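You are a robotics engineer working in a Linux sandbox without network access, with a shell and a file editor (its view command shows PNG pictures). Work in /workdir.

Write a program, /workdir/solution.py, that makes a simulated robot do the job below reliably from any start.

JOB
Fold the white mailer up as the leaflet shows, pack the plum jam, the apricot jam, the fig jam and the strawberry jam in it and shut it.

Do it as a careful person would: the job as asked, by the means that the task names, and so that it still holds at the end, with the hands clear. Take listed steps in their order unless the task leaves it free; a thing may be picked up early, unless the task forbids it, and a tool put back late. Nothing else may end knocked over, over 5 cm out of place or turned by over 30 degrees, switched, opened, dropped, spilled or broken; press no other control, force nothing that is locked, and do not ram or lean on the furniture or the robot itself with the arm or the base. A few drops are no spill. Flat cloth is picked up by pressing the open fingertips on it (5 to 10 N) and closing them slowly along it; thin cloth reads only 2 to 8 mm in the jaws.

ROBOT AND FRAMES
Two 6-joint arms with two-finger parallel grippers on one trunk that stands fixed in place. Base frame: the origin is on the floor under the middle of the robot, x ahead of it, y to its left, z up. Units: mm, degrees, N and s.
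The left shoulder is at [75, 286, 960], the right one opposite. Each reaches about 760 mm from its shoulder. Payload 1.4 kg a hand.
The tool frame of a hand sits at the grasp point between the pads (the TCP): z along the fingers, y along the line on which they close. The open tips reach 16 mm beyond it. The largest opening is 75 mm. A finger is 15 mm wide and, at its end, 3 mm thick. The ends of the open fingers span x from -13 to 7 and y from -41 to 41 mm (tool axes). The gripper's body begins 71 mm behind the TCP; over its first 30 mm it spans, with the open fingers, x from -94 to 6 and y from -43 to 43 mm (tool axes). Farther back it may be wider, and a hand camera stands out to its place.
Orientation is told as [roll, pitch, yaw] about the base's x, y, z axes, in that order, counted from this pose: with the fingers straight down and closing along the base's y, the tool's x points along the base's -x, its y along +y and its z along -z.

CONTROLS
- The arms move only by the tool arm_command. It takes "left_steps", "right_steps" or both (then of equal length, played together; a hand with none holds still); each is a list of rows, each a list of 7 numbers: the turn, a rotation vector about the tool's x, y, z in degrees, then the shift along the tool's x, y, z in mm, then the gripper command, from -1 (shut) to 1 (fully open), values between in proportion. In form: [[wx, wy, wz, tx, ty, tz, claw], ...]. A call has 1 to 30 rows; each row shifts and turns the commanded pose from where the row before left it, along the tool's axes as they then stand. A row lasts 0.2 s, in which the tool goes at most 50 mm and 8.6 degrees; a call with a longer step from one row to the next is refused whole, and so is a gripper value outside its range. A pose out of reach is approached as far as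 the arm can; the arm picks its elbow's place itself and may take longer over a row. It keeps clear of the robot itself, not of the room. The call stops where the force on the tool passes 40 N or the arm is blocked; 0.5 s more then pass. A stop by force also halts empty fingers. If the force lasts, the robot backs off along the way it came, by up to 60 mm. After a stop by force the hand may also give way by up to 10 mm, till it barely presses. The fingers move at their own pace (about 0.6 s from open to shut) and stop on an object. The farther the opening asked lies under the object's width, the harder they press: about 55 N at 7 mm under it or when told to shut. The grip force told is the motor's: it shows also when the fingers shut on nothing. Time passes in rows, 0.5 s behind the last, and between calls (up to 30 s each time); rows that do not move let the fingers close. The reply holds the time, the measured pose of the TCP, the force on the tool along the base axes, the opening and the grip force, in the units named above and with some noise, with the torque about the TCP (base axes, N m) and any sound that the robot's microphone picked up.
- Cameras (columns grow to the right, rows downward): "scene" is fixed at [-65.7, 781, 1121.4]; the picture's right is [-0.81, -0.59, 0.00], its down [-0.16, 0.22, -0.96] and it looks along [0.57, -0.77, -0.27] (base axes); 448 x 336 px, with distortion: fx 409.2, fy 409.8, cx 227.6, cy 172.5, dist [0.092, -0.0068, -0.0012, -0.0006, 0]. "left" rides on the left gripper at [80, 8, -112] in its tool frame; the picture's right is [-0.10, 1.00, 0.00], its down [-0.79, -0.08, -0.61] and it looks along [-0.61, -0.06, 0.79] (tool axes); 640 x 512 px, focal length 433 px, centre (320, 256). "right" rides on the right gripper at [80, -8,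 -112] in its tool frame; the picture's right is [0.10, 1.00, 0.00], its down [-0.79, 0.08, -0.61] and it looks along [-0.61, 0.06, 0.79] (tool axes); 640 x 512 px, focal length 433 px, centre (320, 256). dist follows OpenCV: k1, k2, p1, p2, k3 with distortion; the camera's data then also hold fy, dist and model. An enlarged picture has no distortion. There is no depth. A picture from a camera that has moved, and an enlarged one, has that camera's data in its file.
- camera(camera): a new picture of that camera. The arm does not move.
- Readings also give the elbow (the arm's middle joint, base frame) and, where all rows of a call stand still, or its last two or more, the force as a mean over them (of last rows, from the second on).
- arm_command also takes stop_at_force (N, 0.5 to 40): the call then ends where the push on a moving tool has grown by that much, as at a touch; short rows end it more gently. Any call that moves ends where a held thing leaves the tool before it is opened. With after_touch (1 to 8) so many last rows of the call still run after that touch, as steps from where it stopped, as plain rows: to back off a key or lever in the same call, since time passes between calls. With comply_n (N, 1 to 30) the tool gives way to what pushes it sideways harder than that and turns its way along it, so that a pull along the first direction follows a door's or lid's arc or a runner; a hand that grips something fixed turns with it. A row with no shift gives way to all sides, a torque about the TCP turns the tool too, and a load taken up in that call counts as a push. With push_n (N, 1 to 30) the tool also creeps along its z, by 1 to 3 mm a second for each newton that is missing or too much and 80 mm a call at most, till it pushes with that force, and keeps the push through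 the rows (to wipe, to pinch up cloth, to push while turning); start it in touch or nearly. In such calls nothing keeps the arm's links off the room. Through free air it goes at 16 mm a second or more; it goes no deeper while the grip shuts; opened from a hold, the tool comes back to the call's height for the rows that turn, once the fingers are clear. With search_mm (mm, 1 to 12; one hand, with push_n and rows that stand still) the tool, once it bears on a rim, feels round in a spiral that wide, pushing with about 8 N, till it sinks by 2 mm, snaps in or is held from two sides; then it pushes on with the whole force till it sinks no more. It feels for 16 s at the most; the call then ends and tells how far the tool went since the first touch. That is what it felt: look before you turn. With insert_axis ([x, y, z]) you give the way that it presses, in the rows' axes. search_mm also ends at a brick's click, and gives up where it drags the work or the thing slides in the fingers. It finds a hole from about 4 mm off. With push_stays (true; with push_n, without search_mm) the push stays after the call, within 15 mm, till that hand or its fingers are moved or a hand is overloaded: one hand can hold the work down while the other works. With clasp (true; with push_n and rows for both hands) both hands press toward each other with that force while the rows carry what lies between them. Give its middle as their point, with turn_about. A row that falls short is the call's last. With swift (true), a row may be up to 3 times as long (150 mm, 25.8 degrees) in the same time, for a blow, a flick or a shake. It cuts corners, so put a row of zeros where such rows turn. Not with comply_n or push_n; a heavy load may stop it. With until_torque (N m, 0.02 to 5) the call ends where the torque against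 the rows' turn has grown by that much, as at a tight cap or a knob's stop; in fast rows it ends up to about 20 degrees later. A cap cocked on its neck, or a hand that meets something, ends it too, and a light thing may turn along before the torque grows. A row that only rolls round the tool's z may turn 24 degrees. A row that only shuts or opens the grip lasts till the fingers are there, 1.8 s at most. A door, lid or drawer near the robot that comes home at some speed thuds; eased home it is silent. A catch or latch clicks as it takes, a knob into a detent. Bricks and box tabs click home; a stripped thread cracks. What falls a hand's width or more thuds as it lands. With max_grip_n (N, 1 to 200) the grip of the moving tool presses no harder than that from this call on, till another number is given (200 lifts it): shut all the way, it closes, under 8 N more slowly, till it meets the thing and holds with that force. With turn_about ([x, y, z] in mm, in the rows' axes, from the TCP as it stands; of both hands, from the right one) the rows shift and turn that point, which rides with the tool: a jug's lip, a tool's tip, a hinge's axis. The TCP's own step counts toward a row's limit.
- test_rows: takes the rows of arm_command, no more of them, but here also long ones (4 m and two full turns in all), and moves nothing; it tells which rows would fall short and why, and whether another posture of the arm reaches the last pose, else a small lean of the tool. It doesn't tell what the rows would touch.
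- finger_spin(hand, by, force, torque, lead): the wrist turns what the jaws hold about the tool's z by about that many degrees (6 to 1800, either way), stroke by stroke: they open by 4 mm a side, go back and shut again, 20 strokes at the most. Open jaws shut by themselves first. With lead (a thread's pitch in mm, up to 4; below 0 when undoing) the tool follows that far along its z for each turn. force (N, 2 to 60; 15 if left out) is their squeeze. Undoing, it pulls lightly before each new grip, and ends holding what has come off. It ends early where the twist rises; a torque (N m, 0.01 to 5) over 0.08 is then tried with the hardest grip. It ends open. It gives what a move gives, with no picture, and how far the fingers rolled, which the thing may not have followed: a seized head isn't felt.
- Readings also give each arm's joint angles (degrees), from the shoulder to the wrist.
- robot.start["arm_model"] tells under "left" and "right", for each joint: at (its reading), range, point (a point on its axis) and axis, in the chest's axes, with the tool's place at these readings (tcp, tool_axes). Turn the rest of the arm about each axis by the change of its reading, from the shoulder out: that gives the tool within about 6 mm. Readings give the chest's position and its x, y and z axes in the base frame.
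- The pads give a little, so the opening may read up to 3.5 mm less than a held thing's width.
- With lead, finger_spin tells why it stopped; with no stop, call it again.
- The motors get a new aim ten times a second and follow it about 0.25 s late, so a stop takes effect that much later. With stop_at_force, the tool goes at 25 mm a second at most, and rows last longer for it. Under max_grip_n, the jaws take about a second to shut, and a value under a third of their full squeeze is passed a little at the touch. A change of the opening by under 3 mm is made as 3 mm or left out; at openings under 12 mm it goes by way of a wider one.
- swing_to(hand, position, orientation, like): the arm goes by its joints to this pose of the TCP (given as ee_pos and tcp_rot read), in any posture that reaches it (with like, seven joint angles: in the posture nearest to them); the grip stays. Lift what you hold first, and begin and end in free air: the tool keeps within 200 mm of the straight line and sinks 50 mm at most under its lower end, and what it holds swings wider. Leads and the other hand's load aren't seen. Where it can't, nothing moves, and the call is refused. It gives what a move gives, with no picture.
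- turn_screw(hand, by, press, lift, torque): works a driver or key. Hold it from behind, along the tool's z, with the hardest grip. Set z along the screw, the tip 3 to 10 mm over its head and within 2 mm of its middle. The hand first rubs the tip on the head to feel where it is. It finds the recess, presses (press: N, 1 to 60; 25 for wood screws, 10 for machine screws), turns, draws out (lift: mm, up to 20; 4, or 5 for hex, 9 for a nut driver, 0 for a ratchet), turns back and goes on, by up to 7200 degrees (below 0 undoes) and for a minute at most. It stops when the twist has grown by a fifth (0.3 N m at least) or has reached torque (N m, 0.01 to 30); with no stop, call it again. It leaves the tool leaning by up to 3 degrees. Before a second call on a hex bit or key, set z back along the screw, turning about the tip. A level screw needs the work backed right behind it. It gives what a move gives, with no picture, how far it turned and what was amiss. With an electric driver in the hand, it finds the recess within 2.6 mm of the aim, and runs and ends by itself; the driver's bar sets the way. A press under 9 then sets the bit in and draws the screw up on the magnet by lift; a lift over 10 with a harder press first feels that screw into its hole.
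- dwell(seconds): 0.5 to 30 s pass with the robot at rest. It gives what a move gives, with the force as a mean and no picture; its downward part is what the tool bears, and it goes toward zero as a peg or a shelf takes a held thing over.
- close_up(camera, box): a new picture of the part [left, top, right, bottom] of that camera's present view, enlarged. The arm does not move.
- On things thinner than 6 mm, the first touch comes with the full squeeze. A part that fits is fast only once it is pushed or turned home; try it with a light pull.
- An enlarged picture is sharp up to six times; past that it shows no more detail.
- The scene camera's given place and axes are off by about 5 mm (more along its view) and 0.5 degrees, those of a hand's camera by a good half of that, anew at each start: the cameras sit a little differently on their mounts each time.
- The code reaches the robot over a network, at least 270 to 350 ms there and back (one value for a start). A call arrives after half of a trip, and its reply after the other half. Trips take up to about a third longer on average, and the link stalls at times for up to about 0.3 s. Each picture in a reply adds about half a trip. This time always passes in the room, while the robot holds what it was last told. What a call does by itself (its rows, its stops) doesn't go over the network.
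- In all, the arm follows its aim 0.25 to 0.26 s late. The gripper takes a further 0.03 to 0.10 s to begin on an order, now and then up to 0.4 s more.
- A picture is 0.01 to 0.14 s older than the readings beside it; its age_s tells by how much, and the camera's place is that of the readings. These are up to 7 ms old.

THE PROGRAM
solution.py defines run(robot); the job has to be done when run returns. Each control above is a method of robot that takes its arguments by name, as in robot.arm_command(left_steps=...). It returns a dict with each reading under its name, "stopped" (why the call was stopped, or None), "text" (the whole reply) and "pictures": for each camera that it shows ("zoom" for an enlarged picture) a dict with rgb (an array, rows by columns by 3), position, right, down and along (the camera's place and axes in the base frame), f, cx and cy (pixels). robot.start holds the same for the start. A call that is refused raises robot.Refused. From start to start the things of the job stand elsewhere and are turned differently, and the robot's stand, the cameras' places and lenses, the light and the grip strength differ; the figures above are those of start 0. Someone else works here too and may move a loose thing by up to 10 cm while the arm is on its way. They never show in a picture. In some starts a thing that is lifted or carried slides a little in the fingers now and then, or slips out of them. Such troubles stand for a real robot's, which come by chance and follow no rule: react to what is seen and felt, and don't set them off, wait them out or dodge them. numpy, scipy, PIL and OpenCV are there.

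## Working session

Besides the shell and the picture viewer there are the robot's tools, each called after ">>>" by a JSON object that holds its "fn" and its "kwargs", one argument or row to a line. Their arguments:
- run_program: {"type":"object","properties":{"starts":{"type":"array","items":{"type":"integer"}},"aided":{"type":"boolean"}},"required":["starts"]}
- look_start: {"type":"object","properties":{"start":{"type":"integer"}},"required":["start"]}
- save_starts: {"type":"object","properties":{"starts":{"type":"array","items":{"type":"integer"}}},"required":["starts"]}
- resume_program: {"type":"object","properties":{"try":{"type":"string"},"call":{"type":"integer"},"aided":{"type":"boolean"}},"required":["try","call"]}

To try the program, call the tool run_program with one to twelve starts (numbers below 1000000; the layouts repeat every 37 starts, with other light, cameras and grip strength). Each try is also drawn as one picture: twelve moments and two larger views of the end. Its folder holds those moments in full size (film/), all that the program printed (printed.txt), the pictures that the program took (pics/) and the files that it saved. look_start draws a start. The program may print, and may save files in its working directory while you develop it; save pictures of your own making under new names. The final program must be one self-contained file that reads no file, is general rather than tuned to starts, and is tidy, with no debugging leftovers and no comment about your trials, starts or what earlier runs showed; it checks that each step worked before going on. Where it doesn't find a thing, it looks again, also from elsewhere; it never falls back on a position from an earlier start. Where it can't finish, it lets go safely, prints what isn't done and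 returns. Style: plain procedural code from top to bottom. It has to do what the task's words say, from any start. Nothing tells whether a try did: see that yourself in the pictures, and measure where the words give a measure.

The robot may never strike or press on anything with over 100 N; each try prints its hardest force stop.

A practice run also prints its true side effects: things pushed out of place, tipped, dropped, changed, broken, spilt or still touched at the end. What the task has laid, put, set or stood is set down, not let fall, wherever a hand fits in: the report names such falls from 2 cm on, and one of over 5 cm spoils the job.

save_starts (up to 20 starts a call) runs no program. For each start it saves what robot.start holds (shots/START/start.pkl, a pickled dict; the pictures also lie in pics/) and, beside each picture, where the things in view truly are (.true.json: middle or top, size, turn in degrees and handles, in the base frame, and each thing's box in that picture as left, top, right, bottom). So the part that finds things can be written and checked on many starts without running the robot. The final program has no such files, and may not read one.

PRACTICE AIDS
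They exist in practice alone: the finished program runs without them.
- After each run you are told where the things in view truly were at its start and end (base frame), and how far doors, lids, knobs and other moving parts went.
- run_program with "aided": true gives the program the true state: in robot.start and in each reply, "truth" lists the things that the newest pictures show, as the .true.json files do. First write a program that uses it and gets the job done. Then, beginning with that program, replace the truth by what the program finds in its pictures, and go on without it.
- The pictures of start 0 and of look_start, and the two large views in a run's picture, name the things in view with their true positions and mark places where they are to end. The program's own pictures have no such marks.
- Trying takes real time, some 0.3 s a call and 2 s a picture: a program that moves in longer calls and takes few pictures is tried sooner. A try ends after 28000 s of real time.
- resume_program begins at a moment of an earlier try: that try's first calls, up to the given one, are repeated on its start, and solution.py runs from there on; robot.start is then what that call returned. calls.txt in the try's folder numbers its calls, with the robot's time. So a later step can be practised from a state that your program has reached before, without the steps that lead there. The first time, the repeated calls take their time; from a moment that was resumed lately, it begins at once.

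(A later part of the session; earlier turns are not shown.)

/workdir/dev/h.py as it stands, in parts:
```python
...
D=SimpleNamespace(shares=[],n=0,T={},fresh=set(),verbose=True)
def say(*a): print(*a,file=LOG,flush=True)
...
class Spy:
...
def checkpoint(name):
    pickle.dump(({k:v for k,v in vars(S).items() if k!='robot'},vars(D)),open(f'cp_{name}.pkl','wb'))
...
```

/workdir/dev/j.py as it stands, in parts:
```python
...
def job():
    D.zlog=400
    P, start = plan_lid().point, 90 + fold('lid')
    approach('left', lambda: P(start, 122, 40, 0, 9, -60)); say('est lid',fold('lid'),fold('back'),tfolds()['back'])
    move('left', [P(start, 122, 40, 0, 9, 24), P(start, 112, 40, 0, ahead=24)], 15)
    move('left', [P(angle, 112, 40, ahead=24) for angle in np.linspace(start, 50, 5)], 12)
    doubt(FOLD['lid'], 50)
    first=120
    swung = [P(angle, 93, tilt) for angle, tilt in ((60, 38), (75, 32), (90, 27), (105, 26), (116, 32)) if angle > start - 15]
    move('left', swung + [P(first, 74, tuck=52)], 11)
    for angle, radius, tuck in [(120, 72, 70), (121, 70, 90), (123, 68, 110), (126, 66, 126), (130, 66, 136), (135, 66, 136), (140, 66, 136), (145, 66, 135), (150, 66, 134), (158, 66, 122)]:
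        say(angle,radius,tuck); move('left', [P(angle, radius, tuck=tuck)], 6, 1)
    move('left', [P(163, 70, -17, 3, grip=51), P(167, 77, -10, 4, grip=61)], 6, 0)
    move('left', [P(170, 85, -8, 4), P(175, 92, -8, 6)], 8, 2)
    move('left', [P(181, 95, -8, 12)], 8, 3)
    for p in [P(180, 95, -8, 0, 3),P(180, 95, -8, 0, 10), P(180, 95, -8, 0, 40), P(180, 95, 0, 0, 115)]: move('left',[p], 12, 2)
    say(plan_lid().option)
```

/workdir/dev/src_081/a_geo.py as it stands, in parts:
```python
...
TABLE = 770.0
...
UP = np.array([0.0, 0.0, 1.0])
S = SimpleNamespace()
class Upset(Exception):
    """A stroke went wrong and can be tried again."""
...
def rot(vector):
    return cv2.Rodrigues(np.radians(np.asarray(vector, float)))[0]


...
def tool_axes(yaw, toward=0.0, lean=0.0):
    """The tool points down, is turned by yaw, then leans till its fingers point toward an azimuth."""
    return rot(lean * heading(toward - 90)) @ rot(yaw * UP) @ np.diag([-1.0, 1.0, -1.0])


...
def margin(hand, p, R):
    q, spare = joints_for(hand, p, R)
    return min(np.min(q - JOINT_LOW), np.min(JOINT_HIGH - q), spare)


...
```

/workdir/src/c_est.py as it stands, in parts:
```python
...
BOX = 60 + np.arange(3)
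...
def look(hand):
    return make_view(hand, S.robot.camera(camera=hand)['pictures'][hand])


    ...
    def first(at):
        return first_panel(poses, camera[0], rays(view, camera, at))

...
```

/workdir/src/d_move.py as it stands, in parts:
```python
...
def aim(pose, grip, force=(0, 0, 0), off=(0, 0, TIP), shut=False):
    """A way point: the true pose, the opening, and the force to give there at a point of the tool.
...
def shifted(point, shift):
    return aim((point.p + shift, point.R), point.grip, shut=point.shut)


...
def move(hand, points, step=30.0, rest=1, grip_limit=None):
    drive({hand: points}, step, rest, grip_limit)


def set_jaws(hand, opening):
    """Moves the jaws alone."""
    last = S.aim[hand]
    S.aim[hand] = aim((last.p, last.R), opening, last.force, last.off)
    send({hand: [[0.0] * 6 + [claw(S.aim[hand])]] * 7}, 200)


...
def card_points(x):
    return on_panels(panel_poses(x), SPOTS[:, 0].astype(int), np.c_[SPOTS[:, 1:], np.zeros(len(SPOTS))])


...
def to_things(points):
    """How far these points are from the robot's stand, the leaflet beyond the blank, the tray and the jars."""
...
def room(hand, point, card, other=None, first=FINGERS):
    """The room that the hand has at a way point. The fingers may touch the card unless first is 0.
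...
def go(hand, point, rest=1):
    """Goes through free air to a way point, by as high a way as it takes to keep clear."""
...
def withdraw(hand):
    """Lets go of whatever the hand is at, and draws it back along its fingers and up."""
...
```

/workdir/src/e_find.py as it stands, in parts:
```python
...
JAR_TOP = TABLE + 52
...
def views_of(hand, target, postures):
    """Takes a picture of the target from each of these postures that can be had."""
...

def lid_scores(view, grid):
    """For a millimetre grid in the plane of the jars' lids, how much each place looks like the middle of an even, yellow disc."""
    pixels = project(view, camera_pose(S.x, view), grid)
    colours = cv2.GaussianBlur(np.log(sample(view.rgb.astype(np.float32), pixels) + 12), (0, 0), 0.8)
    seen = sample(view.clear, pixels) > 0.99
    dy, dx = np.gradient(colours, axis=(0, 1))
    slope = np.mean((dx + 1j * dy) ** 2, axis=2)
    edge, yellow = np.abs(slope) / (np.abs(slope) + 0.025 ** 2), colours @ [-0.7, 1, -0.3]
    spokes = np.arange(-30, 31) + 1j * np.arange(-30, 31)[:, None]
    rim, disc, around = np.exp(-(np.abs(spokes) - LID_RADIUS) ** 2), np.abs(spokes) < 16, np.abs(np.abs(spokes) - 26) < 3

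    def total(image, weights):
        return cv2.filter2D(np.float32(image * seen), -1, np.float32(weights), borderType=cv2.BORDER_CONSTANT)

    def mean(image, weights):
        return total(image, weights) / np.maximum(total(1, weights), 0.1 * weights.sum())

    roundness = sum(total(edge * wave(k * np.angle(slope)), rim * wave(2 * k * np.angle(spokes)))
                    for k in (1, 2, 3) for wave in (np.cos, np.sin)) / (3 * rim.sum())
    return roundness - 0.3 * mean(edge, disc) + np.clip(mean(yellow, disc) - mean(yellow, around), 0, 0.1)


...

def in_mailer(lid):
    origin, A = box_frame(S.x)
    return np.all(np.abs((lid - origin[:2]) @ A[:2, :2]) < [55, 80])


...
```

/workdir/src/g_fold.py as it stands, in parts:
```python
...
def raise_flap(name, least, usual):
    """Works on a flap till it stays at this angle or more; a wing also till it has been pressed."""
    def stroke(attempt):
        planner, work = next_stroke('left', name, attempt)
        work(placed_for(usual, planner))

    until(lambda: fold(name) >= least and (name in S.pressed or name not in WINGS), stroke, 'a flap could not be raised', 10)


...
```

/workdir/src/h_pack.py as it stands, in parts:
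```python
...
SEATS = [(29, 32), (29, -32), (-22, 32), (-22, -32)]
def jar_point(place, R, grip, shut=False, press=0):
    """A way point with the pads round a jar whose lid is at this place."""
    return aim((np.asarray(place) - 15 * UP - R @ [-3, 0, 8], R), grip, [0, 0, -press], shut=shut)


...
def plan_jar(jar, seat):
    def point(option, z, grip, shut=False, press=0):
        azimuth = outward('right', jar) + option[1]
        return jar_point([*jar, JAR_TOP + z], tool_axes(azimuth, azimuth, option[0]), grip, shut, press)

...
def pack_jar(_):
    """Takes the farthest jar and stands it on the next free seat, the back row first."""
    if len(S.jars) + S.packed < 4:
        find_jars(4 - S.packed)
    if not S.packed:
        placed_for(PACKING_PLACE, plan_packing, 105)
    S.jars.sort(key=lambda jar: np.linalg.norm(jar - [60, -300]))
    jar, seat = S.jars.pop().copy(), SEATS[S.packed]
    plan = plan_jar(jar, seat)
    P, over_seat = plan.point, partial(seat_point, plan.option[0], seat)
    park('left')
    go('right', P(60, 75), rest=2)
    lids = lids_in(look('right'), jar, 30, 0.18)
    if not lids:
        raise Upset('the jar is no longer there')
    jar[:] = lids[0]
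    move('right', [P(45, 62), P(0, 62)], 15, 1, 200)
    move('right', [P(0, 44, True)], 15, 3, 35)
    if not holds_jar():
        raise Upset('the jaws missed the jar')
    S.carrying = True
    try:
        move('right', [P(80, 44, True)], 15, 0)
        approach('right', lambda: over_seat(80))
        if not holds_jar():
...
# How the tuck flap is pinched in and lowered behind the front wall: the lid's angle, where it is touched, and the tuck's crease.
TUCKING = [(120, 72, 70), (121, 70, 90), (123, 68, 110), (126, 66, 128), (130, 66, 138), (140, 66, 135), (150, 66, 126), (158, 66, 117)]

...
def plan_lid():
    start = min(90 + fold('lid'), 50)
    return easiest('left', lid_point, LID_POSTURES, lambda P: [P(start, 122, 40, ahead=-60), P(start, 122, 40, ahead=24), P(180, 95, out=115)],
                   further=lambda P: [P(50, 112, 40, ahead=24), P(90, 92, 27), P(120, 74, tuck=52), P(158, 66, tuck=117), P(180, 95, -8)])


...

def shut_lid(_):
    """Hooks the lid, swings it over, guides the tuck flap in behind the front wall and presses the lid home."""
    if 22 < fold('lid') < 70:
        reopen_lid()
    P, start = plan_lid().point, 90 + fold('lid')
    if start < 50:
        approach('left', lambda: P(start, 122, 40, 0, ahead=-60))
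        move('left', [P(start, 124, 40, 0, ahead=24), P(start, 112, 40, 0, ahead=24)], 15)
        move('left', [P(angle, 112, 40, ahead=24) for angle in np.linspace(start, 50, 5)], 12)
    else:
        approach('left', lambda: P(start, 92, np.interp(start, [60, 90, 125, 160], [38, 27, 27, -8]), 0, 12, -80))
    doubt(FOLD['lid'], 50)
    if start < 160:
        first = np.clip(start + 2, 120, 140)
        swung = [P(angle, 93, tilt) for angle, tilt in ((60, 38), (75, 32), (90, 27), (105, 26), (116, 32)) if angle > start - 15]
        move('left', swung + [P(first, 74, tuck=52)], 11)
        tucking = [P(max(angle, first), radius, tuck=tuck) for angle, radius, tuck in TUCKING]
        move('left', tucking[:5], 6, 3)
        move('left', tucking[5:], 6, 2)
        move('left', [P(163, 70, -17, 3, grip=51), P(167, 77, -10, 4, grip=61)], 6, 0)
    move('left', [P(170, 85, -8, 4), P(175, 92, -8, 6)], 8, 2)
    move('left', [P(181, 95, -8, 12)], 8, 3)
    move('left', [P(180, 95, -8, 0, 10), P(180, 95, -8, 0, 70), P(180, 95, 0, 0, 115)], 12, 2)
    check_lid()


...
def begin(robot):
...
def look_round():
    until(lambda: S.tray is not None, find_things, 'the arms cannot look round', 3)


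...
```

```bash
cd /workdir && cp -r src dev/src_093 && python3 - <<'E'
def sub(f,a,b):
    s=open(f).read(); assert s.count(a)==1,(f,a,s.count(a)); open(f,'w').write(s.replace(a,b))
h='src/h_pack.py'; e='src/e_find.py'; g='src/g_fold.py'
sub(h,"(126, 66, 128), (130, 66, 138), (140, 66, 135), (150, 66, 126), (158, 66, 117)]","(126, 66, 126), (130, 66, 135), (140, 66, 135), (150, 66, 133), (158, 66, 121)]")
sub(h,'''def shut_lid(_):
    """Hooks the lid, swings it over, guides the tuck flap in behind the front wall and presses the lid home."""''','''def shut_lid(attempt):
    """Hooks the lid, swings it over, guides the tuck flap in behind the front wall and presses the lid home.

    The tuck flap loses its spring if it is pinched far, so it is pinched harder only after it has missed.
    """''')
sub(h,'''P(start, 122, 40, 0, ahead=-60))
        move('left', [P(start, 124, 40, 0, ahead=24), P(start, 112''','''P(start, 122, 40, 0, 9, -60))
        move('left', [P(start, 122, 40, 0, 9, 24), P(start, 112''')
sub(h,"[P(start, 122, 40, ahead=-60), P(start, 122, 40, ahead=24), P(180","[P(start, 122, 40, 0, 9, -60), P(start, 122, 40, 0, 9, 24), P(180")
sub(h,"radius, tuck=tuck) for angle","radius, tuck=tuck + 5 * attempt * (tuck > 120)) for angle")
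sub(g,"'a flap could not be raised', 10)","'a flap could not be raised', 16)")
sub(e,'''def lid_scores(view, grid):
    """For a millimetre grid in the plane of the jars' lids, how much each place looks like the middle of an even, yellow disc."""
''','''def lid_scores(view, middle, half):
    """A level millimetre grid round a point, and how much each of its places looks like the middle of an even, yellow disc."""
    steps = np.arange(-half - 32.0, half + 33)
    grid = np.stack(np.broadcast_arrays(middle[0] + steps, middle[1] + steps[:, None], middle[2]), axis=2)
''')
s=open(e).read(); a=s.index("    return roundness - 0.3"); b=s.index("def in_mailer")
s=s[:a]+'''    scores = roundness - 0.3 * mean(edge, disc) + np.clip(mean(yellow, disc) - mean(yellow, around), 0, 0.1)
    return grid[32:-32, 32:-32].reshape(-1, 3), scores[32:-32, 32:-32].ravel()


def lids_in(view, middle, half):
    """The middles of the jars' lids that a view shows within so far of a place, the clearest first."""
    (places, scores), lids = lid_scores(view, [*middle[:2], JAR_TOP], half + 18), []
    while scores.max() > 0.26:
        lids.append(places[scores.argmax()])
        scores[np.linalg.norm(places - lids[-1], axis=1) < 36] = 0
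    return [lid for lid in lids if np.abs(lid[:2] - middle[:2]).max() <= half]


def lid_near(view, place):
    """The middle of the lid that a close view shows at about this place, or None. Its size there tells its height."""
    rises, found = np.arange(-20.0, 11), []
    for rise in rises:
        places, scores = lid_scores(view, [*place[:2], JAR_TOP + rise], 32)
        found.append([*places[scores.argmax()], scores.max()])
    lids, scores = np.array(found)[:, :3], np.array(found)[:, 3]
    return np.average(lids, axis=0, weights=np.exp(scores / 0.03 - ((rises + 3) / 8) ** 2)) if scores.max() > 0.22 else None


'''+s[b:]
open(e,'w').write(s)
E
grep -n "jar" src/[a-f]_*.py | grep -v '"""' | cut -c1-170
```

```text
src/d_move.py:110:    reason to give up, as long as no jar is being carried.
src/d_move.py:161:    gaps += [np.maximum(np.linalg.norm(points[:, :2] - jar, axis=1) - 28, height - 56) for jar in S.jars]
src/e_find.py:183:def find_jars(count):
src/e_find.py:186:    S.jars = []
src/e_find.py:191:                    if not in_mailer(lid) and all(np.linalg.norm(lid - jar) > 40 for jar in S.jars):
src/e_find.py:192:                        S.jars.append(lid)
src/e_find.py:193:                if len(S.jars) >= count:
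src/e_find.py:195:    raise Unfinished(f'only {len(S.jars)} of {count} jars were found')
src/e_find.py:198:def tray_under(jars):
src/e_find.py:200:    sides = [complex(*(a - b)) for a, b in product(jars, jars) if 60 < np.linalg.norm(a - b) < 100]
src/e_find.py:201:    return np.array([*np.mean(jars, axis=0), TABLE]), rot(np.angle(sum(side ** 4 for side in sides), deg=True) / 4 * UP)
```

```bash
cd /workdir && python3 - <<'E'
def sub(f,a,b):
    s=open(f).read(); assert s.count(a)==1,(f,a,s.count(a)); open(f,'w').write(s.replace(a,b))
h='src/h_pack.py'; e='src/e_find.py'; g='src/g_fold.py'
sub(e,"return [lid for lid in lids if np.abs(lid[:2] - middle[:2]).max() <= half]","return [lid[:2] for lid in lids if np.abs(lid[:2] - middle[:2]).max() <= half]")
sub(h,"return jar_point([*jar, JAR_TOP + z], tool_axes","return jar_point(jar + z * UP, tool_axes")
sub(h,"jar, seat = S.jars.pop().copy(), SEATS[S.packed]","jar, seat = np.array([*S.jars.pop(), JAR_TOP]), SEATS[S.packed]")
sub(h,'''    lids = lids_in(look('right'), jar, 30, 0.18)
    if not lids:
        raise Upset('the jar is no longer there')
    jar[:] = lids[0]
''','''    lid = lid_near(look('right'), jar)
    if lid is None:
        raise Upset('the jar is no longer there')
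    jar[:] = lid
''')
sub(h,"R @ [-3, 0, 8]","R @ [-3, 0, 6]")
E
cat > dev/j2.py <<'E'

def lying(azimuth, roll): return rot(azimuth * UP) @ rot([0, 90, 0]) @ rot(roll * UP)
def run(robot):
    import random
    D.scene={k:v for k,v in robot.start['pictures']['scene'].items() if k!='rgb'}
    begin(Spy(robot)); look_round(); rnd=np.random.default_rng(int(abs(S.x[BOX[0]])*1000))
    checkpoint(D.n)
    placed=[]
    for k in range(3):
        try:
            S.jars.sort(key=lambda jar: -np.linalg.norm(jar - [60, -300]))
            jar=np.array([*S.jars.pop(),JAR_TOP]); plan=plan_jar(jar,SEATS[0]); P=plan.point
            go('right',P(60,75),rest=2); jar[:]=lid_near(look('right'),jar)
            move('right', [P(45, 62), P(0, 62)], 15, 1, 200); move('right', [P(0, 44, True)], 15, 3, 35); move('right', [P(80, 44, True)], 15, 0)
            for t in range(3000):
                spot=np.array([rnd.uniform(S.edge+50,640),rnd.uniform(S.tray[0][1]-60,60),TABLE+36])
                if k==2 and t<1500: spot[:2]=S.tray[0][:2]+rnd.uniform(-50,50,2); spot[2]+=8
                elif to_things(spot[None]-30*UP)[0]<40: continue
                if cdist([spot],card_points(S.x)).min()<60 or any(np.linalg.norm(spot[:2]-q)<75 for q in placed+S.jars): continue
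                R=rot(rnd.uniform(0,360)*UP)@rot([0,72,0])@rot(rnd.uniform(-15,15)*UP)@tool_axes(0,0,plan.option[0])
                pt=aim((spot-R@[-3,0,6],R),44,shut=True)
                if margin('right',pt.p,R)>8 and margin('right',pt.p+70*UP,R)>3 and room('right',pt,card_points(S.x))>3: break
            else: say('no spot'); break
            go('right',shifted(pt,70*UP)); move('right',[pt],15); set_jaws('right',70); move('right',[aim((pt.p+70*UP,R),75)],15); placed.append(spot[:2])
        except Upset: withdraw('right')
    for place in ((500, -200), (450, -320), (500, -70), (600, -200)):
        list(views_of('right', np.array([*place, JAR_TOP]), [(0,0,0,300),(50,0,15,300)]))
    for n,t in list(D.T.items()):
        if n.endswith(' jam') and 'goal' not in n:
            say(n,t)
            if t['tilt']>45: list(views_of('right', np.array(t['centre']), [(0,0,15,190),(70,0,20,190),(-60,0,20,190)]))
    checkpoint(D.n)
E
dev/mk.sh dev/j2.py
```

```text
(no output)
```

>>> {"fn": "run_program", "kwargs": {
  "starts": [149,168,150,152,160,162,163,175],
  "aided": true
}}

```text
start 149: the program ran to its end; ended at 306 s after 124 calls; force stops 0; side effects: none; picture: runs/097_start149/film.png
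truly, at the start (base frame, mm): white mailer middle [315.0, 119.0, 771.0], turned -90.0 degrees; plum jam middle [465.0, -314.0, 799.0], turned -174.0 degrees; white mailer inside top [319.0, 119.0, 773.0], turned -90.0 degrees; apricot jam middle [386.0, -305.0, 799.0], turned 162.0 degrees; fig jam middle [377.0, -385.0, 799.0], turned -174.0 degrees; strawberry jam middle [457.0, -393.0, 799.0], turned 162.0 degrees; white mailer right outer wall middle [315.0, -1.0, 771.0], turned to -0.0 degrees (shut 90.0, open 0.0); white mailer right front ear middle [227.0, 9.0, 771.0], turned to -0.0 degrees (shut 90.0, open 0.0); white mailer right wall top middle [315.0, -36.0, 771.0], turned to -0.0 degrees (shut 90.0, open 0.0); white mailer right inner wall middle [315.0, -70.0, 771.0], turned to 0.0 degrees (shut 90.0, open 0.0); white mailer right back ear middle [402.0, 9.0, 771.0], turned to -0.0 degrees (shut 90.0, open 0.0); white mailer front wall middle [226.0, 119.0, 771.0], turned to 0.0 degrees (shut 90.0, open 0.0); white mailer back wall middle [404.0, 119.0, 771.0], turned to -0.0 degrees (shut 90.0, open 0.0); white mailer right lid wing middle [492.0, 19.0, 771.0], turned to 0.0 degrees (shut 90.0, open 0.0); white mailer left front ear middle [227.0, 230.0, 771.0], turned to -0.0 degrees (shut 90.0, open 0.0); white mailer left outer wall middle [315.0, 239.0, 771.0], turned to -0.0 degrees (shut 90.0, open 0.0)
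truly, at the end (base frame, mm): white mailer middle [315.0, 119.0, 771.0], turned -90.0 degrees; plum jam middle [380.0, -371.0, 799.0], turned 151.0 degrees; white mailer inside top [319.0, 119.0, 773.0], turned -90.0 degrees; apricot jam middle [321.0, -208.0, 793.0], turned -156.0 degrees; fig jam middle [543.0, -82.0, 793.0], turned 43.0 degrees; strawberry jam middle [457.0, -393.0, 799.0], turned 162.0 degrees; white mailer right lid wing middle [492.0, 19.0, 771.0], turned to 0.0 degrees (shut 90.0, open 0.0); white mailer right back ear middle [402.0, 9.0, 771.0], turned to -0.0 degrees (shut 90.0, open 0.0); white mailer right inner wall middle [315.0, -70.0, 771.0], turned to 0.0 degrees (shut 90.0, open 0.0); white mailer right wall top middle [315.0, -36.0, 771.0], turned to -0.0 degrees (shut 90.0, open 0.0); white mailer right outer wall middle [315.0, -1.0, 771.0], turned to -0.0 degrees (shut 90.0, open 0.0); white mailer lid middle [491.0, 119.0, 771.0], turned to 0.0 degrees (shut 90.0, open 0.0); white mailer tuck flap middle [575.0, 119.0, 771.0], turned to -0.0 degrees (shut 90.0, open 0.0); white mailer back wall middle [404.0, 119.0, 771.0], turned to -0.0 degrees (shut 90.0, open 0.0); white mailer left inner wall middle [315.0, 308.0, 771.0], turned to 0.0 degrees (shut 90.0, open 0.0); mailer leaflet middle [740.0, 46.0, 903.0], turned -98.0 degrees
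truly, parts that move: white mailer right outer wall turns from 90 (shut) to 0 (open) degrees: -0 at the start, -0 to -0 on the way, -0 at the end; white mailer right front ear turns from 90 (shut) to 0 (open) degrees: -0 at the start, -0 to -0 on the way, -0 at the end; white mailer right wall top turns from 90 (shut) to 0 (open) degrees: -0 at the start, -0 to -0 on the way, -0 at the end; white mailer right inner wall turns from 90 (shut) to 0 (open) degrees: 0 at the start, 0 to 0 on the way, 0 at the end; white mailer right back ear turns from 90 (shut) to 0 (open) degrees: -0 at the start, -0 to -0 on the way, -0 at the end; white mailer front wall turns from 90 (shut) to 0 (open) degrees: 0 at the start, 0 to 0 on the way, 0 at the end; white mailer back wall turns from 90 (shut) to 0 (open) degrees: -0 at the start, -0 to -0 on the way, -0 at the end; white mailer right lid wing turns from 90 (shut) to 0 (open) degrees: 0 at the start, 0 to 0 on the way, 0 at the end

start 168: the program ran to its end; ended at 175 s after 74 calls; force stops 0; side effects: none; picture: runs/097_start168/film.png
truly, at the start (base frame, mm): white mailer middle [441.0, 260.0, 771.0], turned -94.0 degrees; plum jam middle [610.0, -209.0, 799.0], turned 48.0 degrees; white mailer inside top [445.0, 259.0, 773.0], turned -94.0 degrees; apricot jam middle [675.0, -162.0, 799.0], turned 24.0 degrees; fig jam middle [628.0, -97.0, 799.0], turned 48.0 degrees; strawberry jam middle [563.0, -144.0, 799.0], turned 24.0 degrees; white mailer right front ear middle [346.0, 155.0, 771.0], turned to -0.0 degrees (shut 90.0, open 0.0); white mailer front wall middle [353.0, 266.0, 771.0], turned to 0.0 degrees (shut 90.0, open 0.0); white mailer right outer wall middle [433.0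, 140.0, 771.0], turned to -0.0 degrees (shut 90.0, open 0.0); white mailer right wall top middle [431.0, 105.0, 771.0], turned to 0.0 degrees (shut 90.0, open 0.0); white mailer right inner wall middle [429.0, 71.0, 771.0], turned to 0.0 degrees (shut 90.0, open 0.0); white mailer left front ear middle [361.0, 376.0, 771.0], turned to -0.0 degrees (shut 90.0, open 0.0); white mailer right back ear middle [521.0, 144.0, 771.0], turned to 0.0 degrees (shut 90.0, open 0.0); white mailer back wall middle [530.0, 254.0, 771.0], turned to -0.0 degrees (shut 90.0, open 0.0); white mailer left outer wall middle [449.0, 379.0, 771.0], turned to -0.0 degrees (shut 90.0, open 0.0); white mailer left wall top middle [452.0, 414.0, 771.0], turned to 0.0 degrees (shut 90.0, open 0.0)
truly, at the end (base frame, mm): white mailer middle [441.0, 260.0, 771.0], turned -94.0 degrees; plum jam middle [610.0, -209.0, 799.0], turned 48.0 degrees; white mailer inside top [445.0, 259.0, 773.0], turned -94.0 degrees; apricot jam middle [675.0, -162.0, 799.0], turned 24.0 degrees; fig jam middle [628.0, -97.0, 799.0], turned 48.0 degrees; strawberry jam middle [566.0, -143.0, 799.0], turned 24.0 degrees; white mailer left front ear middle [361.0, 376.0, 771.0], turned to -0.0 degrees (shut 90.0, open 0.0); jam tray middle [619.0, -153.0, 776.0], turned 36.0 degrees; white mailer left inner wall middle [454.0, 448.0, 771.0], turned to 0.0 degrees (shut 90.0, open 0.0); white mailer left wall top middle [452.0, 414.0, 771.0], turned to 0.0 degrees (shut 90.0, open 0.0); white mailer left outer wall middle [449.0, 379.0, 771.0], turned to -0.0 degrees (shut 90.0, open 0.0); white mailer front wall middle [353.0, 266.0, 771.0], turned to 0.0 degrees (shut 90.0, open 0.0); white mailer left back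 ear middle [536.0, 364.0, 771.0], turned to 0.0 degrees (shut 90.0, open 0.0); white mailer back wall middle [530.0, 254.0, 771.0], turned to -0.0 degrees (shut 90.0, open 0.0); white mailer right front ear middle [346.0, 155.0, 771.0], turned to -0.0 degrees (shut 90.0, open 0.0); white mailer left lid wing middle [625.0, 348.0, 771.0], turned to 0.0 degrees (shut 90.0, open 0.0)
truly, parts that move: white mailer right front ear turns from 90 (shut) to 0 (open) degrees: -0 at the start, -0 to -0 on the way, -0 at the end; white mailer front wall turns from 90 (shut) to 0 (open) degrees: 0 at the start, 0 to 0 on the way, 0 at the end; white mailer right outer wall turns from 90 (shut) to 0 (open) degrees: -0 at the start, -0 to -0 on the way, -0 at the end; white mailer right wall top turns from 90 (shut) to 0 (open) degrees: 0 at the start, 0 to 0 on the way, 0 at the end; white mailer right inner wall turns from 90 (shut) to 0 (open) degrees: 0 at the start, 0 to 0 on the way, 0 at the end; white mailer left front ear turns from 90 (shut) to 0 (open) degrees: -0 at the start, -0 to -0 on the way, -0 at the end; white mailer right back ear turns from 90 (shut) to 0 (open) degrees: 0 at the start, 0 to 0 on the way, 0 at the end; white mailer back wall turns from 90 (shut) to 0 (open) degrees: -0 at the start, -0 to -0 on the way, -0 at the end

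start 150: the program ran to its end; ended at 175 s after 73 calls; force stops 0; side effects: taster plum was dropped, not set down; plum jam was let fall 7 cm into its place; picture: runs/097_start150/film.png
truly, at the start (base frame, mm): white mailer middle [453.0, 226.0, 771.0], turned -94.0 degrees; plum jam middle [527.0, -218.0, 799.0], turned 12.0 degrees; white mailer inside top [457.0, 226.0, 773.0], turned -94.0 degrees; apricot jam middle [607.0, -218.0, 799.0], turned -12.0 degrees; fig jam middle [607.0, -138.0, 799.0], turned 12.0 degrees; strawberry jam middle [527.0, -138.0, 799.0], turned -12.0 degrees; white mailer right front ear middle [358.0, 122.0, 771.0], turned to -0.0 degrees (shut 90.0, open 0.0); white mailer front wall middle [365.0, 232.0, 771.0], turned to 0.0 degrees (shut 90.0, open 0.0); white mailer right outer wall middle [445.0, 106.0, 771.0], turned to -0.0 degrees (shut 90.0, open 0.0); white mailer right wall top middle [443.0, 71.0, 771.0], turned to 0.0 degrees (shut 90.0, open 0.0); white mailer right inner wall middle [440.0, 37.0, 771.0], turned to 0.0 degrees (shut 90.0, open 0.0); white mailer left front ear middle [373.0, 342.0, 771.0], turned to -0.0 degrees (shut 90.0, open 0.0); white mailer right back ear middle [533.0, 110.0, 771.0], turned to -0.0 degrees (shut 90.0, open 0.0); white mailer back wall middle [542.0, 220.0, 771.0], turned to -0.0 degrees (shut 90.0, open 0.0); white mailer left outer wall middle [461.0, 345.0, 771.0], turned to -0.0 degrees (shut 90.0, open 0.0); white mailer left wall top middle [464.0, 380.0, 771.0], turned to 0.0 degrees (shut 90.0, open 0.0)
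truly, at the end (base frame, mm): white mailer middle [453.0, 226.0, 771.0], turned -94.0 degrees; plum jam middle [524.0, -219.0, 799.0], turned 12.0 degrees; white mailer inside top [457.0, 226.0, 773.0], turned -94.0 degrees; apricot jam middle [607.0, -218.0, 799.0], turned -12.0 degrees; fig jam middle [607.0, -138.0, 799.0], turned 12.0 degrees; strawberry jam middle [527.0, -138.0, 799.0], turned -12.0 degrees; jam tray middle [567.0, -178.0, 776.0], turned 0.0 degrees; white mailer left front ear middle [373.0, 342.0, 771.0], turned to -0.0 degrees (shut 90.0, open 0.0); white mailer left inner wall middle [466.0, 414.0, 771.0], turned to 0.0 degrees (shut 90.0, open 0.0); white mailer left wall top middle [464.0, 380.0, 771.0], turned to 0.0 degrees (shut 90.0, open 0.0); white mailer left outer wall middle [461.0, 345.0, 771.0], turned to -0.0 degrees (shut 90.0, open 0.0); white mailer front wall middle [365.0, 232.0, 771.0], turned to 0.0 degrees (shut 90.0, open 0.0); white mailer left back ear middle [548.0, 330.0, 771.0], turned to 0.0 degrees (shut 90.0, open 0.0); white mailer right inner wall middle [440.0, 37.0, 771.0], turned to 0.0 degrees (shut 90.0, open 0.0); white mailer right wall top middle [443.0, 71.0, 771.0], turned to 0.0 degrees (shut 90.0, open 0.0); white mailer right front ear middle [358.0, 122.0, 771.0], turned to -0.0 degrees (shut 90.0, open 0.0)
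truly, parts that move: white mailer right front ear turns from 90 (shut) to 0 (open) degrees: -0 at the start, -0 to -0 on the way, -0 at the end; white mailer front wall turns from 90 (shut) to 0 (open) degrees: 0 at the start, 0 to 0 on the way, 0 at the end; white mailer right outer wall turns from 90 (shut) to 0 (open) degrees: -0 at the start, -0 to -0 on the way, -0 at the end; white mailer right wall top turns from 90 (shut) to 0 (open) degrees: 0 at the start, 0 to 0 on the way, 0 at the end; white mailer right inner wall turns from 90 (shut) to 0 (open) degrees: 0 at the start, 0 to 0 on the way, 0 at the end; white mailer left front ear turns from 90 (shut) to 0 (open) degrees: -0 at the start, -0 to -0 on the way, -0 at the end; white mailer right back ear turns from 90 (shut) to 0 (open) degrees: -0 at the start, -0 to -0 on the way, -0 at the end; white mailer back wall turns from 90 (shut) to 0 (open) degrees: -0 at the start, -0 to -0 on the way, -0 at the end

start 152: the program ran to its end; ended at 180 s after 73 calls; force stops 0; side effects: taster apricot was dropped, not set down; apricot jam was let fall 7 cm into its place; picture: runs/097_start152/film.png
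truly, at the start (base frame, mm): white mailer middle [437.0, 175.0, 771.0], turned -82.0 degrees; plum jam middle [591.0, -141.0, 799.0], turned -127.0 degrees; white mailer inside top [441.0, 175.0, 773.0], turned -82.0 degrees; apricot jam middle [530.0, -194.0, 799.0], turned -151.0 degrees; fig jam middle [583.0, -254.0, 799.0], turned -127.0 degrees; strawberry jam middle [643.0, -201.0, 799.0], turned -151.0 degrees; white mailer right front ear middle [366.0, 52.0, 771.0], turned to -0.0 degrees (shut 90.0, open 0.0); white mailer front wall middle [349.0, 162.0, 771.0], turned to 0.0 degrees (shut 90.0, open 0.0); white mailer right outer wall middle [454.0, 56.0, 771.0], turned to -0.0 degrees (shut 90.0, open 0.0); white mailer right wall top middle [459.0, 21.0, 771.0], turned to 0.0 degrees (shut 90.0, open 0.0); white mailer left front ear middle [334.0, 271.0, 771.0], turned to -0.0 degrees (shut 90.0, open 0.0); white mailer right inner wall middle [465.0, -12.0, 771.0], turned to 0.0 degrees (shut 90.0, open 0.0); white mailer left outer wall middle [419.0, 293.0, 771.0], turned to -0.0 degrees (shut 90.0, open 0.0); white mailer right back ear middle [540.0, 78.0, 771.0], turned to 0.0 degrees (shut 90.0, open 0.0); white mailer back wall middle [525.0, 188.0, 771.0], turned to -0.0 degrees (shut 90.0, open 0.0); white mailer left wall top middle [414.0, 328.0, 771.0], turned to 0.0 degrees (shut 90.0, open 0.0)
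truly, at the end (base frame, mm): white mailer middle [437.0, 175.0, 771.0], turned -82.0 degrees; plum jam middle [591.0, -141.0, 799.0], turned -127.0 degrees; white mailer inside top [441.0, 175.0, 773.0], turned -82.0 degrees; apricot jam middle [526.0, -197.0, 799.0], turned -151.0 degrees; fig jam middle [583.0, -254.0, 799.0], turned -127.0 degrees; strawberry jam middle [643.0, -201.0, 799.0], turned -151.0 degrees; jam tray middle [587.0, -197.0, 776.0], turned -139.0 degrees; white mailer left inner wall middle [409.0, 362.0, 771.0], turned to 0.0 degrees (shut 90.0, open 0.0); white mailer left wall top middle [414.0, 328.0, 771.0], turned to 0.0 degrees (shut 90.0, open 0.0); white mailer left front ear middle [334.0, 271.0, 771.0], turned to -0.0 degrees (shut 90.0, open 0.0); white mailer left outer wall middle [419.0, 293.0, 771.0], turned to -0.0 degrees (shut 90.0, open 0.0); white mailer right inner wall middle [465.0, -12.0, 771.0], turned to 0.0 degrees (shut 90.0, open 0.0); white mailer left back ear middle [507.0, 297.0, 771.0], turned to 0.0 degrees (shut 90.0, open 0.0); white mailer right wall top middle [459.0, 21.0, 771.0], turned to 0.0 degrees (shut 90.0, open 0.0); white mailer right outer wall middle [454.0, 56.0, 771.0], turned to -0.0 degrees (shut 90.0, open 0.0); white mailer front wall middle [349.0, 162.0, 771.0], turned to 0.0 degrees (shut 90.0, open 0.0)
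truly, parts that move: white mailer right front ear turns from 90 (shut) to 0 (open) degrees: -0 at the start, -0 to -0 on the way, -0 at the end; white mailer front wall turns from 90 (shut) to 0 (open) degrees: 0 at the start, 0 to 0 on the way, 0 at the end; white mailer right outer wall turns from 90 (shut) to 0 (open) degrees: -0 at the start, -0 to -0 on the way, -0 at the end; white mailer right wall top turns from 90 (shut) to 0 (open) degrees: 0 at the start, 0 to 0 on the way, 0 at the end; white mailer left front ear turns from 90 (shut) to 0 (open) degrees: -0 at the start, -0 to -0 on the way, -0 at the end; white mailer right inner wall turns from 90 (shut) to 0 (open) degrees: 0 at the start, 0 to 0 on the way, 0 at the end; white mailer left outer wall turns from 90 (shut) to 0 (open) degrees: -0 at the start, -0 to -0 on the way, -0 at the end; white mailer right back ear turns from 90 (shut) to 0 (open) degrees: 0 at the start, 0 to 0 on the way, 0 at the end

start 160: the program crashed; ended at 299 s after 115 calls; force stops 0; side effects: fig jam was let fall 4 cm into its place; picture: runs/097_start160/film.png
truly, at the start (base frame, mm): white mailer middle [330.0, 122.0, 771.0], turned -102.0 degrees; plum jam middle [461.0, -255.0, 799.0], turned -137.0 degrees; white mailer inside top [334.0, 121.0, 773.0], turned -102.0 degrees; apricot jam middle [392.0, -297.0, 799.0], turned -161.0 degrees; fig jam middle [434.0, -365.0, 799.0], turned -137.0 degrees; strawberry jam middle [502.0, -324.0, 799.0], turned -161.0 degrees; white mailer right outer wall middle [304.0, 5.0, 771.0], turned to -0.0 degrees (shut 90.0, open 0.0); white mailer right wall top middle [297.0, -29.0, 771.0], turned to 0.0 degrees (shut 90.0, open 0.0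); white mailer right front ear middle [221.0, 33.0, 771.0], turned to -0.0 degrees (shut 90.0, open 0.0); white mailer right inner wall middle [290.0, -63.0, 771.0], turned to 0.0 degrees (shut 90.0, open 0.0); white mailer right back ear middle [392.0, -5.0, 771.0], turned to 0.0 degrees (shut 90.0, open 0.0); white mailer front wall middle [244.0, 141.0, 771.0], turned to 0.0 degrees (shut 90.0, open 0.0); white mailer back wall middle [417.0, 103.0, 771.0], turned to -0.0 degrees (shut 90.0, open 0.0); white mailer right lid wing middle [482.0, -14.0, 771.0], turned to 0.0 degrees (shut 90.0, open 0.0); white mailer lid middle [503.0, 84.0, 771.0], turned to 0.0 degrees (shut 90.0, open 0.0); white mailer left front ear middle [268.0, 249.0, 771.0], turned to -0.0 degrees (shut 90.0, open 0.0)
truly, at the end (base frame, mm): white mailer middle [330.0, 122.0, 771.0], turned -102.0 degrees; plum jam middle [419.0, -267.0, 799.0], turned -177.0 degrees; white mailer inside top [334.0, 121.0, 773.0], turned -102.0 degrees; apricot jam middle [407.0, -158.0, 793.0], turned 53.0 degrees; fig jam middle [259.0, -274.0, 793.0], turned 42.0 degrees; strawberry jam middle [502.0, -324.0, 799.0], turned -161.0 degrees; white mailer right inner wall middle [290.0, -63.0, 771.0], turned to 0.0 degrees (shut 90.0, open 0.0); jam tray middle [447.0, -310.0, 776.0], turned -149.0 degrees; white mailer left inner wall middle [371.0, 307.0, 771.0], turned to 0.0 degrees (shut 90.0, open 0.0); white mailer right outer wall middle [304.0, 5.0, 771.0], turned to -0.0 degrees (shut 90.0, open 0.0); white mailer left wall top middle [363.0, 273.0, 771.0], turned to 0.0 degrees (shut 90.0, open 0.0); white mailer right back ear middle [392.0, -5.0, 771.0], turned to 0.0 degrees (shut 90.0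, open 0.0); white mailer left front ear middle [268.0, 249.0, 771.0], turned to -0.0 degrees (shut 90.0, open 0.0); white mailer left outer wall middle [356.0, 239.0, 771.0], turned to -0.0 degrees (shut 90.0, open 0.0); white mailer right lid wing middle [482.0, -14.0, 771.0], turned to 0.0 degrees (shut 90.0, open 0.0); white mailer left back ear middle [440.0, 211.0, 771.0], turned to 0.0 degrees (shut 90.0, open 0.0)
truly, parts that move: white mailer right outer wall turns from 90 (shut) to 0 (open) degrees: -0 at the start, -0 to -0 on the way, -0 at the end; white mailer right wall top turns from 90 (shut) to 0 (open) degrees: 0 at the start, 0 to 0 on the way, 0 at the end; white mailer right front ear turns from 90 (shut) to 0 (open) degrees: -0 at the start, -0 to -0 on the way, -0 at the end; white mailer right inner wall turns from 90 (shut) to 0 (open) degrees: 0 at the start, 0 to 0 on the way, 0 at the end; white mailer right back ear turns from 90 (shut) to 0 (open) degrees: 0 at the start, 0 to 0 on the way, 0 at the end; white mailer front wall turns from 90 (shut) to 0 (open) degrees: 0 at the start, 0 to 0 on the way, 0 at the end; white mailer back wall turns from 90 (shut) to 0 (open) degrees: -0 at the start, -0 to -0 on the way, -0 at the end; white mailer right lid wing turns from 90 (shut) to 0 (open) degrees: 0 at the start, 0 to 0 on the way, 0 at the end
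Traceback (most recent call last):
  File "solution.py", line 2137, in run
    if t['tilt']>45: list(views_of('right', np.array(t['centre']), [(0,0,15,190),(70,0,20,190),(-60,0,20,190)]))
                     ~~~~^^^^^^^^^^^^^^^^^^^^^^^^^^^^^^^^^^^^^^^^^^^^^^^^^^^^^^^^^^^^^^^^^^^^^^^^^^^^^^^^^^^^^^^
  File "solution.py", line 920, in views_of
    go(hand, point, rest=2)
    ~~^^^^^^^^^^^^^^^^^^^^^
  File "solution.py", line 862, in go
    move(hand, max(ways, key=lambda pair: pair[0])[1], rest=rest)
    ~~~~^^^^^^^^^^^^^^^^^^^^^^^^^^^^^^^^^^^^^^^^^^^^^^^^^^^^^^^^^
  File "solution.py", line 769, in move
    drive({hand: points}, step, rest, grip_limit)
    ~~~~~^^^^^^^^^^^^^^^^^^^^^^^^^^^^^^^^^^^^^^^^
  File "solution.py", line 2069, in g
    r=f(*a,**k)
  File "solution.py", line 763, in drive
    raise Upset('the arm was stopped')
<run_path>.Upset: the arm was stopped

start 162: the program ran to its end; ended at 178 s after 73 calls; force stops 0; side effects: taster apricot was dropped, not set down; apricot jam was let fall 7 cm into its place; picture: runs/097_start162/film.png
truly, at the start (base frame, mm): white mailer middle [347.0, 128.0, 771.0], turned -115.0 degrees; plum jam middle [478.0, -237.0, 799.0], turned -161.0 degrees; white mailer inside top [351.0, 127.0, 773.0], turned -115.0 degrees; apricot jam middle [399.0, -246.0, 799.0], turned 175.0 degrees; fig jam middle [408.0, -326.0, 799.0], turned -161.0 degrees; strawberry jam middle [487.0, -317.0, 799.0], turned 175.0 degrees; white mailer right outer wall middle [297.0, 19.0, 771.0], turned to -0.0 degrees (shut 90.0, open 0.0); white mailer right wall top middle [282.0, -12.0, 771.0], turned to 0.0 degrees (shut 90.0, open 0.0); white mailer right front ear middle [221.0, 64.0, 771.0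], turned to -0.0 degrees (shut 90.0, open 0.0); white mailer right inner wall middle [268.0, -44.0, 771.0], turned to 0.0 degrees (shut 90.0, open 0.0); white mailer right back ear middle [381.0, -9.0, 771.0], turned to 0.0 degrees (shut 90.0, open 0.0); white mailer front wall middle [266.0, 165.0, 771.0], turned to 0.0 degrees (shut 90.0, open 0.0); white mailer back wall middle [428.0, 91.0, 771.0], turned to -0.0 degrees (shut 90.0, open 0.0); white mailer right lid wing middle [466.0, -36.0, 771.0], turned to 0.0 degrees (shut 90.0, open 0.0); white mailer left front ear middle [313.0, 265.0, 771.0], turned to -0.0 degrees (shut 90.0, open 0.0); white mailer left outer wall middle [397.0, 237.0, 771.0], turned to -0.0 degrees (shut 90.0, open 0.0)
truly, at the end (base frame, mm): white mailer middle [347.0, 128.0, 771.0], turned -115.0 degrees; plum jam middle [478.0, -237.0, 799.0], turned -161.0 degrees; white mailer inside top [351.0, 127.0, 773.0], turned -115.0 degrees; apricot jam middle [395.0, -247.0, 799.0], turned 175.0 degrees; fig jam middle [408.0, -326.0, 799.0], turned -161.0 degrees; strawberry jam middle [487.0, -317.0, 799.0], turned 175.0 degrees; jam tray middle [443.0, -281.0, 776.0], turned -173.0 degrees; white mailer left front ear middle [313.0, 265.0, 771.0], turned to -0.0 degrees (shut 90.0, open 0.0); white mailer left inner wall middle [426.0, 300.0, 771.0], turned to -0.0 degrees (shut 90.0, open 0.0); white mailer right lid wing middle [466.0, -36.0, 771.0], turned to 0.0 degrees (shut 90.0, open 0.0); white mailer left wall top middle [411.0, 269.0, 771.0], turned to -0.0 degrees (shut 90.0, open 0.0); white mailer left outer wall middle [397.0, 237.0, 771.0], turned to -0.0 degrees (shut 90.0, open 0.0); white mailer tuck flap middle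 [583.0, 20.0, 771.0], turned to -0.0 degrees (shut 90.0, open 0.0); white mailer right back ear middle [381.0, -9.0, 771.0], turned to 0.0 degrees (shut 90.0, open 0.0); white mailer lid middle [507.0, 55.0, 771.0], turned to -0.0 degrees (shut 90.0, open 0.0); white mailer front wall middle [266.0, 165.0, 771.0], turned to 0.0 degrees (shut 90.0, open 0.0)
truly, parts that move: white mailer right outer wall turns from 90 (shut) to 0 (open) degrees: -0 at the start, -0 to -0 on the way, -0 at the end; white mailer right wall top turns from 90 (shut) to 0 (open) degrees: 0 at the start, 0 to 0 on the way, 0 at the end; white mailer right front ear turns from 90 (shut) to 0 (open) degrees: -0 at the start, -0 to -0 on the way, -0 at the end; white mailer right inner wall turns from 90 (shut) to 0 (open) degrees: 0 at the start, 0 to 0 on the way, 0 at the end; white mailer right back ear turns from 90 (shut) to 0 (open) degrees: 0 at the start, 0 to 0 on the way, 0 at the end; white mailer front wall turns from 90 (shut) to 0 (open) degrees: 0 at the start, 0 to 0 on the way, 0 at the end; white mailer back wall turns from 90 (shut) to 0 (open) degrees: -0 at the start, -0 to -0 on the way, -0 at the end; white mailer right lid wing turns from 90 (shut) to 0 (open) degrees: 0 at the start, 0 to 0 on the way, 0 at the end

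start 163: the program ran to its end; ended at 179 s after 73 calls; force stops 0; side effects: taster plum was dropped, not set down; plum jam was let fall 8 cm into its place; picture: runs/097_start163/film.png
truly, at the start (base frame, mm): white mailer middle [438.0, 281.0, 771.0], turned -87.0 degrees; plum jam middle [379.0, -209.0, 799.0], turned -25.0 degrees; white mailer inside top [442.0, 281.0, 773.0], turned -87.0 degrees; apricot jam middle [444.0, -256.0, 799.0], turned -49.0 degrees; fig jam middle [491.0, -192.0, 799.0], turned -25.0 degrees; strawberry jam middle [427.0, -144.0, 799.0], turned -49.0 degrees; white mailer right front ear middle [357.0, 166.0, 771.0], turned to -0.0 degrees (shut 90.0, open 0.0); white mailer right wall top middle [447.0, 127.0, 771.0], turned to 0.0 degrees (shut 90.0, open 0.0); white mailer right outer wall middle [445.0, 161.0, 771.0], turned to -0.0 degrees (shut 90.0, open 0.0); white mailer right inner wall middle [449.0, 92.0, 771.0], turned to 0.0 degrees (shut 90.0, open 0.0); jam tray middle [435.0, -200.0, 776.0], turned -37.0 degrees; white mailer front wall middle [349.0, 276.0, 771.0], turned to 0.0 degrees (shut 90.0, open 0.0); white mailer right back ear middle [532.0, 176.0, 771.0], turned to -0.0 degrees (shut 90.0, open 0.0); white mailer left front ear middle [343.0, 386.0, 771.0], turned to -0.0 degrees (shut 90.0, open 0.0); white mailer back wall middle [527.0, 287.0, 771.0], turned to -0.0 degrees (shut 90.0, open 0.0); white mailer left outer wall middle [430.0, 401.0, 771.0], turned to -0.0 degrees (shut 90.0, open 0.0)
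truly, at the end (base frame, mm): white mailer middle [438.0, 281.0, 771.0], turned -87.0 degrees; plum jam middle [375.0, -208.0, 799.0], turned -24.0 degrees; white mailer inside top [442.0, 281.0, 773.0], turned -87.0 degrees; apricot jam middle [444.0, -256.0, 799.0], turned -49.0 degrees; fig jam middle [491.0, -192.0, 799.0], turned -25.0 degrees; strawberry jam middle [427.0, -144.0, 799.0], turned -49.0 degrees; white mailer left front ear middle [343.0, 386.0, 771.0], turned to -0.0 degrees (shut 90.0, open 0.0); jam tray middle [435.0, -200.0, 776.0], turned -37.0 degrees; white mailer left inner wall middle [426.0, 470.0, 771.0], turned to 0.0 degrees (shut 90.0, open 0.0); white mailer left wall top middle [428.0, 436.0, 771.0], turned to 0.0 degrees (shut 90.0, open 0.0); white mailer left outer wall middle [430.0, 401.0, 771.0], turned to -0.0 degrees (shut 90.0, open 0.0); white mailer front wall middle [349.0, 276.0, 771.0], turned to 0.0 degrees (shut 90.0, open 0.0); white mailer left back ear middle [519.0, 397.0, 771.0], turned to 0.0 degrees (shut 90.0, open 0.0); white mailer back wall middle [527.0, 287.0, 771.0], turned to -0.0 degrees (shut 90.0, open 0.0); white mailer right front ear middle [357.0, 166.0, 771.0], turned to -0.0 degrees (shut 90.0, open 0.0); white mailer left lid wing middle [608.0, 392.0, 771.0], turned to 0.0 degrees (shut 90.0, open 0.0)
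truly, parts that move: white mailer right front ear turns from 90 (shut) to 0 (open) degrees: -0 at the start, -0 to -0 on the way, -0 at the end; white mailer right wall top turns from 90 (shut) to 0 (open) degrees: 0 at the start, 0 to 0 on the way, 0 at the end; white mailer right outer wall turns from 90 (shut) to 0 (open) degrees: -0 at the start, -0 to -0 on the way, -0 at the end; white mailer right inner wall turns from 90 (shut) to 0 (open) degrees: 0 at the start, 0 to 0 on the way, 0 at the end; white mailer front wall turns from 90 (shut) to 0 (open) degrees: 0 at the start, 0 to 0 on the way, 0 at the end; white mailer right back ear turns from 90 (shut) to 0 (open) degrees: -0 at the start, -0 to -0 on the way, -0 at the end; white mailer left front ear turns from 90 (shut) to 0 (open) degrees: -0 at the start, -0 to -0 on the way, -0 at the end; white mailer back wall turns from 90 (shut) to 0 (open) degrees: -0 at the start, -0 to -0 on the way, -0 at the end

start 175: the program ran to its end; ended at 176 s after 73 calls; force stops 0; side effects: taster fig was dropped, not set down; fig jam was let fall 8 cm into its place; picture: runs/097_start175/film.png
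truly, at the start (base frame, mm): white mailer middle [434.0, 295.0, 771.0], turned -106.0 degrees; plum jam middle [510.0, -39.0, 799.0], turned 170.0 degrees; white mailer inside top [438.0, 294.0, 773.0], turned -106.0 degrees; apricot jam middle [435.0, -9.0, 799.0], turned 146.0 degrees; fig jam middle [406.0, -84.0, 799.0], turned 170.0 degrees; strawberry jam middle [481.0, -113.0, 799.0], turned 146.0 degrees; white mailer right front ear middle [320.0, 212.0, 771.0], turned to -0.0 degrees (shut 90.0, open 0.0); white mailer right wall top middle [392.0, 146.0, 771.0], turned to 0.0 degrees (shut 90.0, open 0.0); white mailer right outer wall middle [401.0, 180.0, 771.0], turned to -0.0 degrees (shut 90.0, open 0.0); white mailer right inner wall middle [383.0, 113.0, 771.0], turned to 0.0 degrees (shut 90.0, open 0.0); white mailer front wall middle [348.0, 319.0, 771.0], turned to 0.0 degrees (shut 90.0, open 0.0); white mailer right back ear middle [488.0, 165.0, 771.0], turned to 0.0 degrees (shut 90.0, open 0.0); white mailer back wall middle [520.0, 271.0, 771.0], turned to -0.0 degrees (shut 90.0, open 0.0); white mailer left front ear middle [379.0, 425.0, 771.0], turned to -0.0 degrees (shut 90.0, open 0.0); white mailer right lid wing middle [577.0, 151.0, 771.0], turned to 0.0 degrees (shut 90.0, open 0.0); jam tray middle [458.0, -61.0, 776.0], turned 158.0 degrees
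truly, at the end (base frame, mm): white mailer middle [434.0, 295.0, 771.0], turned -106.0 degrees; plum jam middle [510.0, -39.0, 799.0], turned 170.0 degrees; white mailer inside top [438.0, 294.0, 773.0], turned -106.0 degrees; apricot jam middle [435.0, -9.0, 799.0], turned 146.0 degrees; fig jam middle [401.0, -86.0, 799.0], turned 170.0 degrees; strawberry jam middle [481.0, -113.0, 799.0], turned 146.0 degrees; white mailer left front ear middle [379.0, 425.0, 771.0], turned to -0.0 degrees (shut 90.0, open 0.0); white mailer front wall middle [348.0, 319.0, 771.0], turned to 0.0 degrees (shut 90.0, open 0.0); white mailer left outer wall middle [466.0, 411.0, 771.0], turned to -0.0 degrees (shut 90.0, open 0.0); white mailer left wall top middle [476.0, 444.0, 771.0], turned to 0.0 degrees (shut 90.0, open 0.0); white mailer left inner wall middle [485.0, 477.0, 771.0], turned to 0.0 degrees (shut 90.0, open 0.0); jam tray middle [458.0, -61.0, 776.0], turned 158.0 degrees; white mailer right front ear middle [320.0, 212.0, 771.0], turned to -0.0 degrees (shut 90.0, open 0.0); white mailer left back ear middle [548.0, 378.0, 771.0], turned to 0.0 degrees (shut 90.0, open 0.0); white mailer back wall middle [520.0, 271.0, 771.0], turned to -0.0 degrees (shut 90.0, open 0.0); white mailer right outer wall middle [401.0, 180.0, 771.0], turned to -0.0 degrees (shut 90.0, open 0.0)
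truly, parts that move: white mailer right front ear turns from 90 (shut) to 0 (open) degrees: -0 at the start, -0 to -0 on the way, -0 at the end; white mailer right wall top turns from 90 (shut) to 0 (open) degrees: 0 at the start, 0 to 0 on the way, 0 at the end; white mailer right outer wall turns from 90 (shut) to 0 (open) degrees: -0 at the start, -0 to -0 on the way, -0 at the end; white mailer right inner wall turns from 90 (shut) to 0 (open) degrees: 0 at the start, 0 to 0 on the way, 0 at the end; white mailer front wall turns from 90 (shut) to 0 (open) degrees: 0 at the start, 0 to 0 on the way, 0 at the end; white mailer right back ear turns from 90 (shut) to 0 (open) degrees: 0 at the start, 0 to 0 on the way, 0 at the end; white mailer back wall turns from 90 (shut) to 0 (open) degrees: -0 at the start, -0 to -0 on the way, -0 at the end; white mailer left front ear turns from 90 (shut) to 0 (open) degrees: -0 at the start, -0 to -0 on the way, -0 at the end
```

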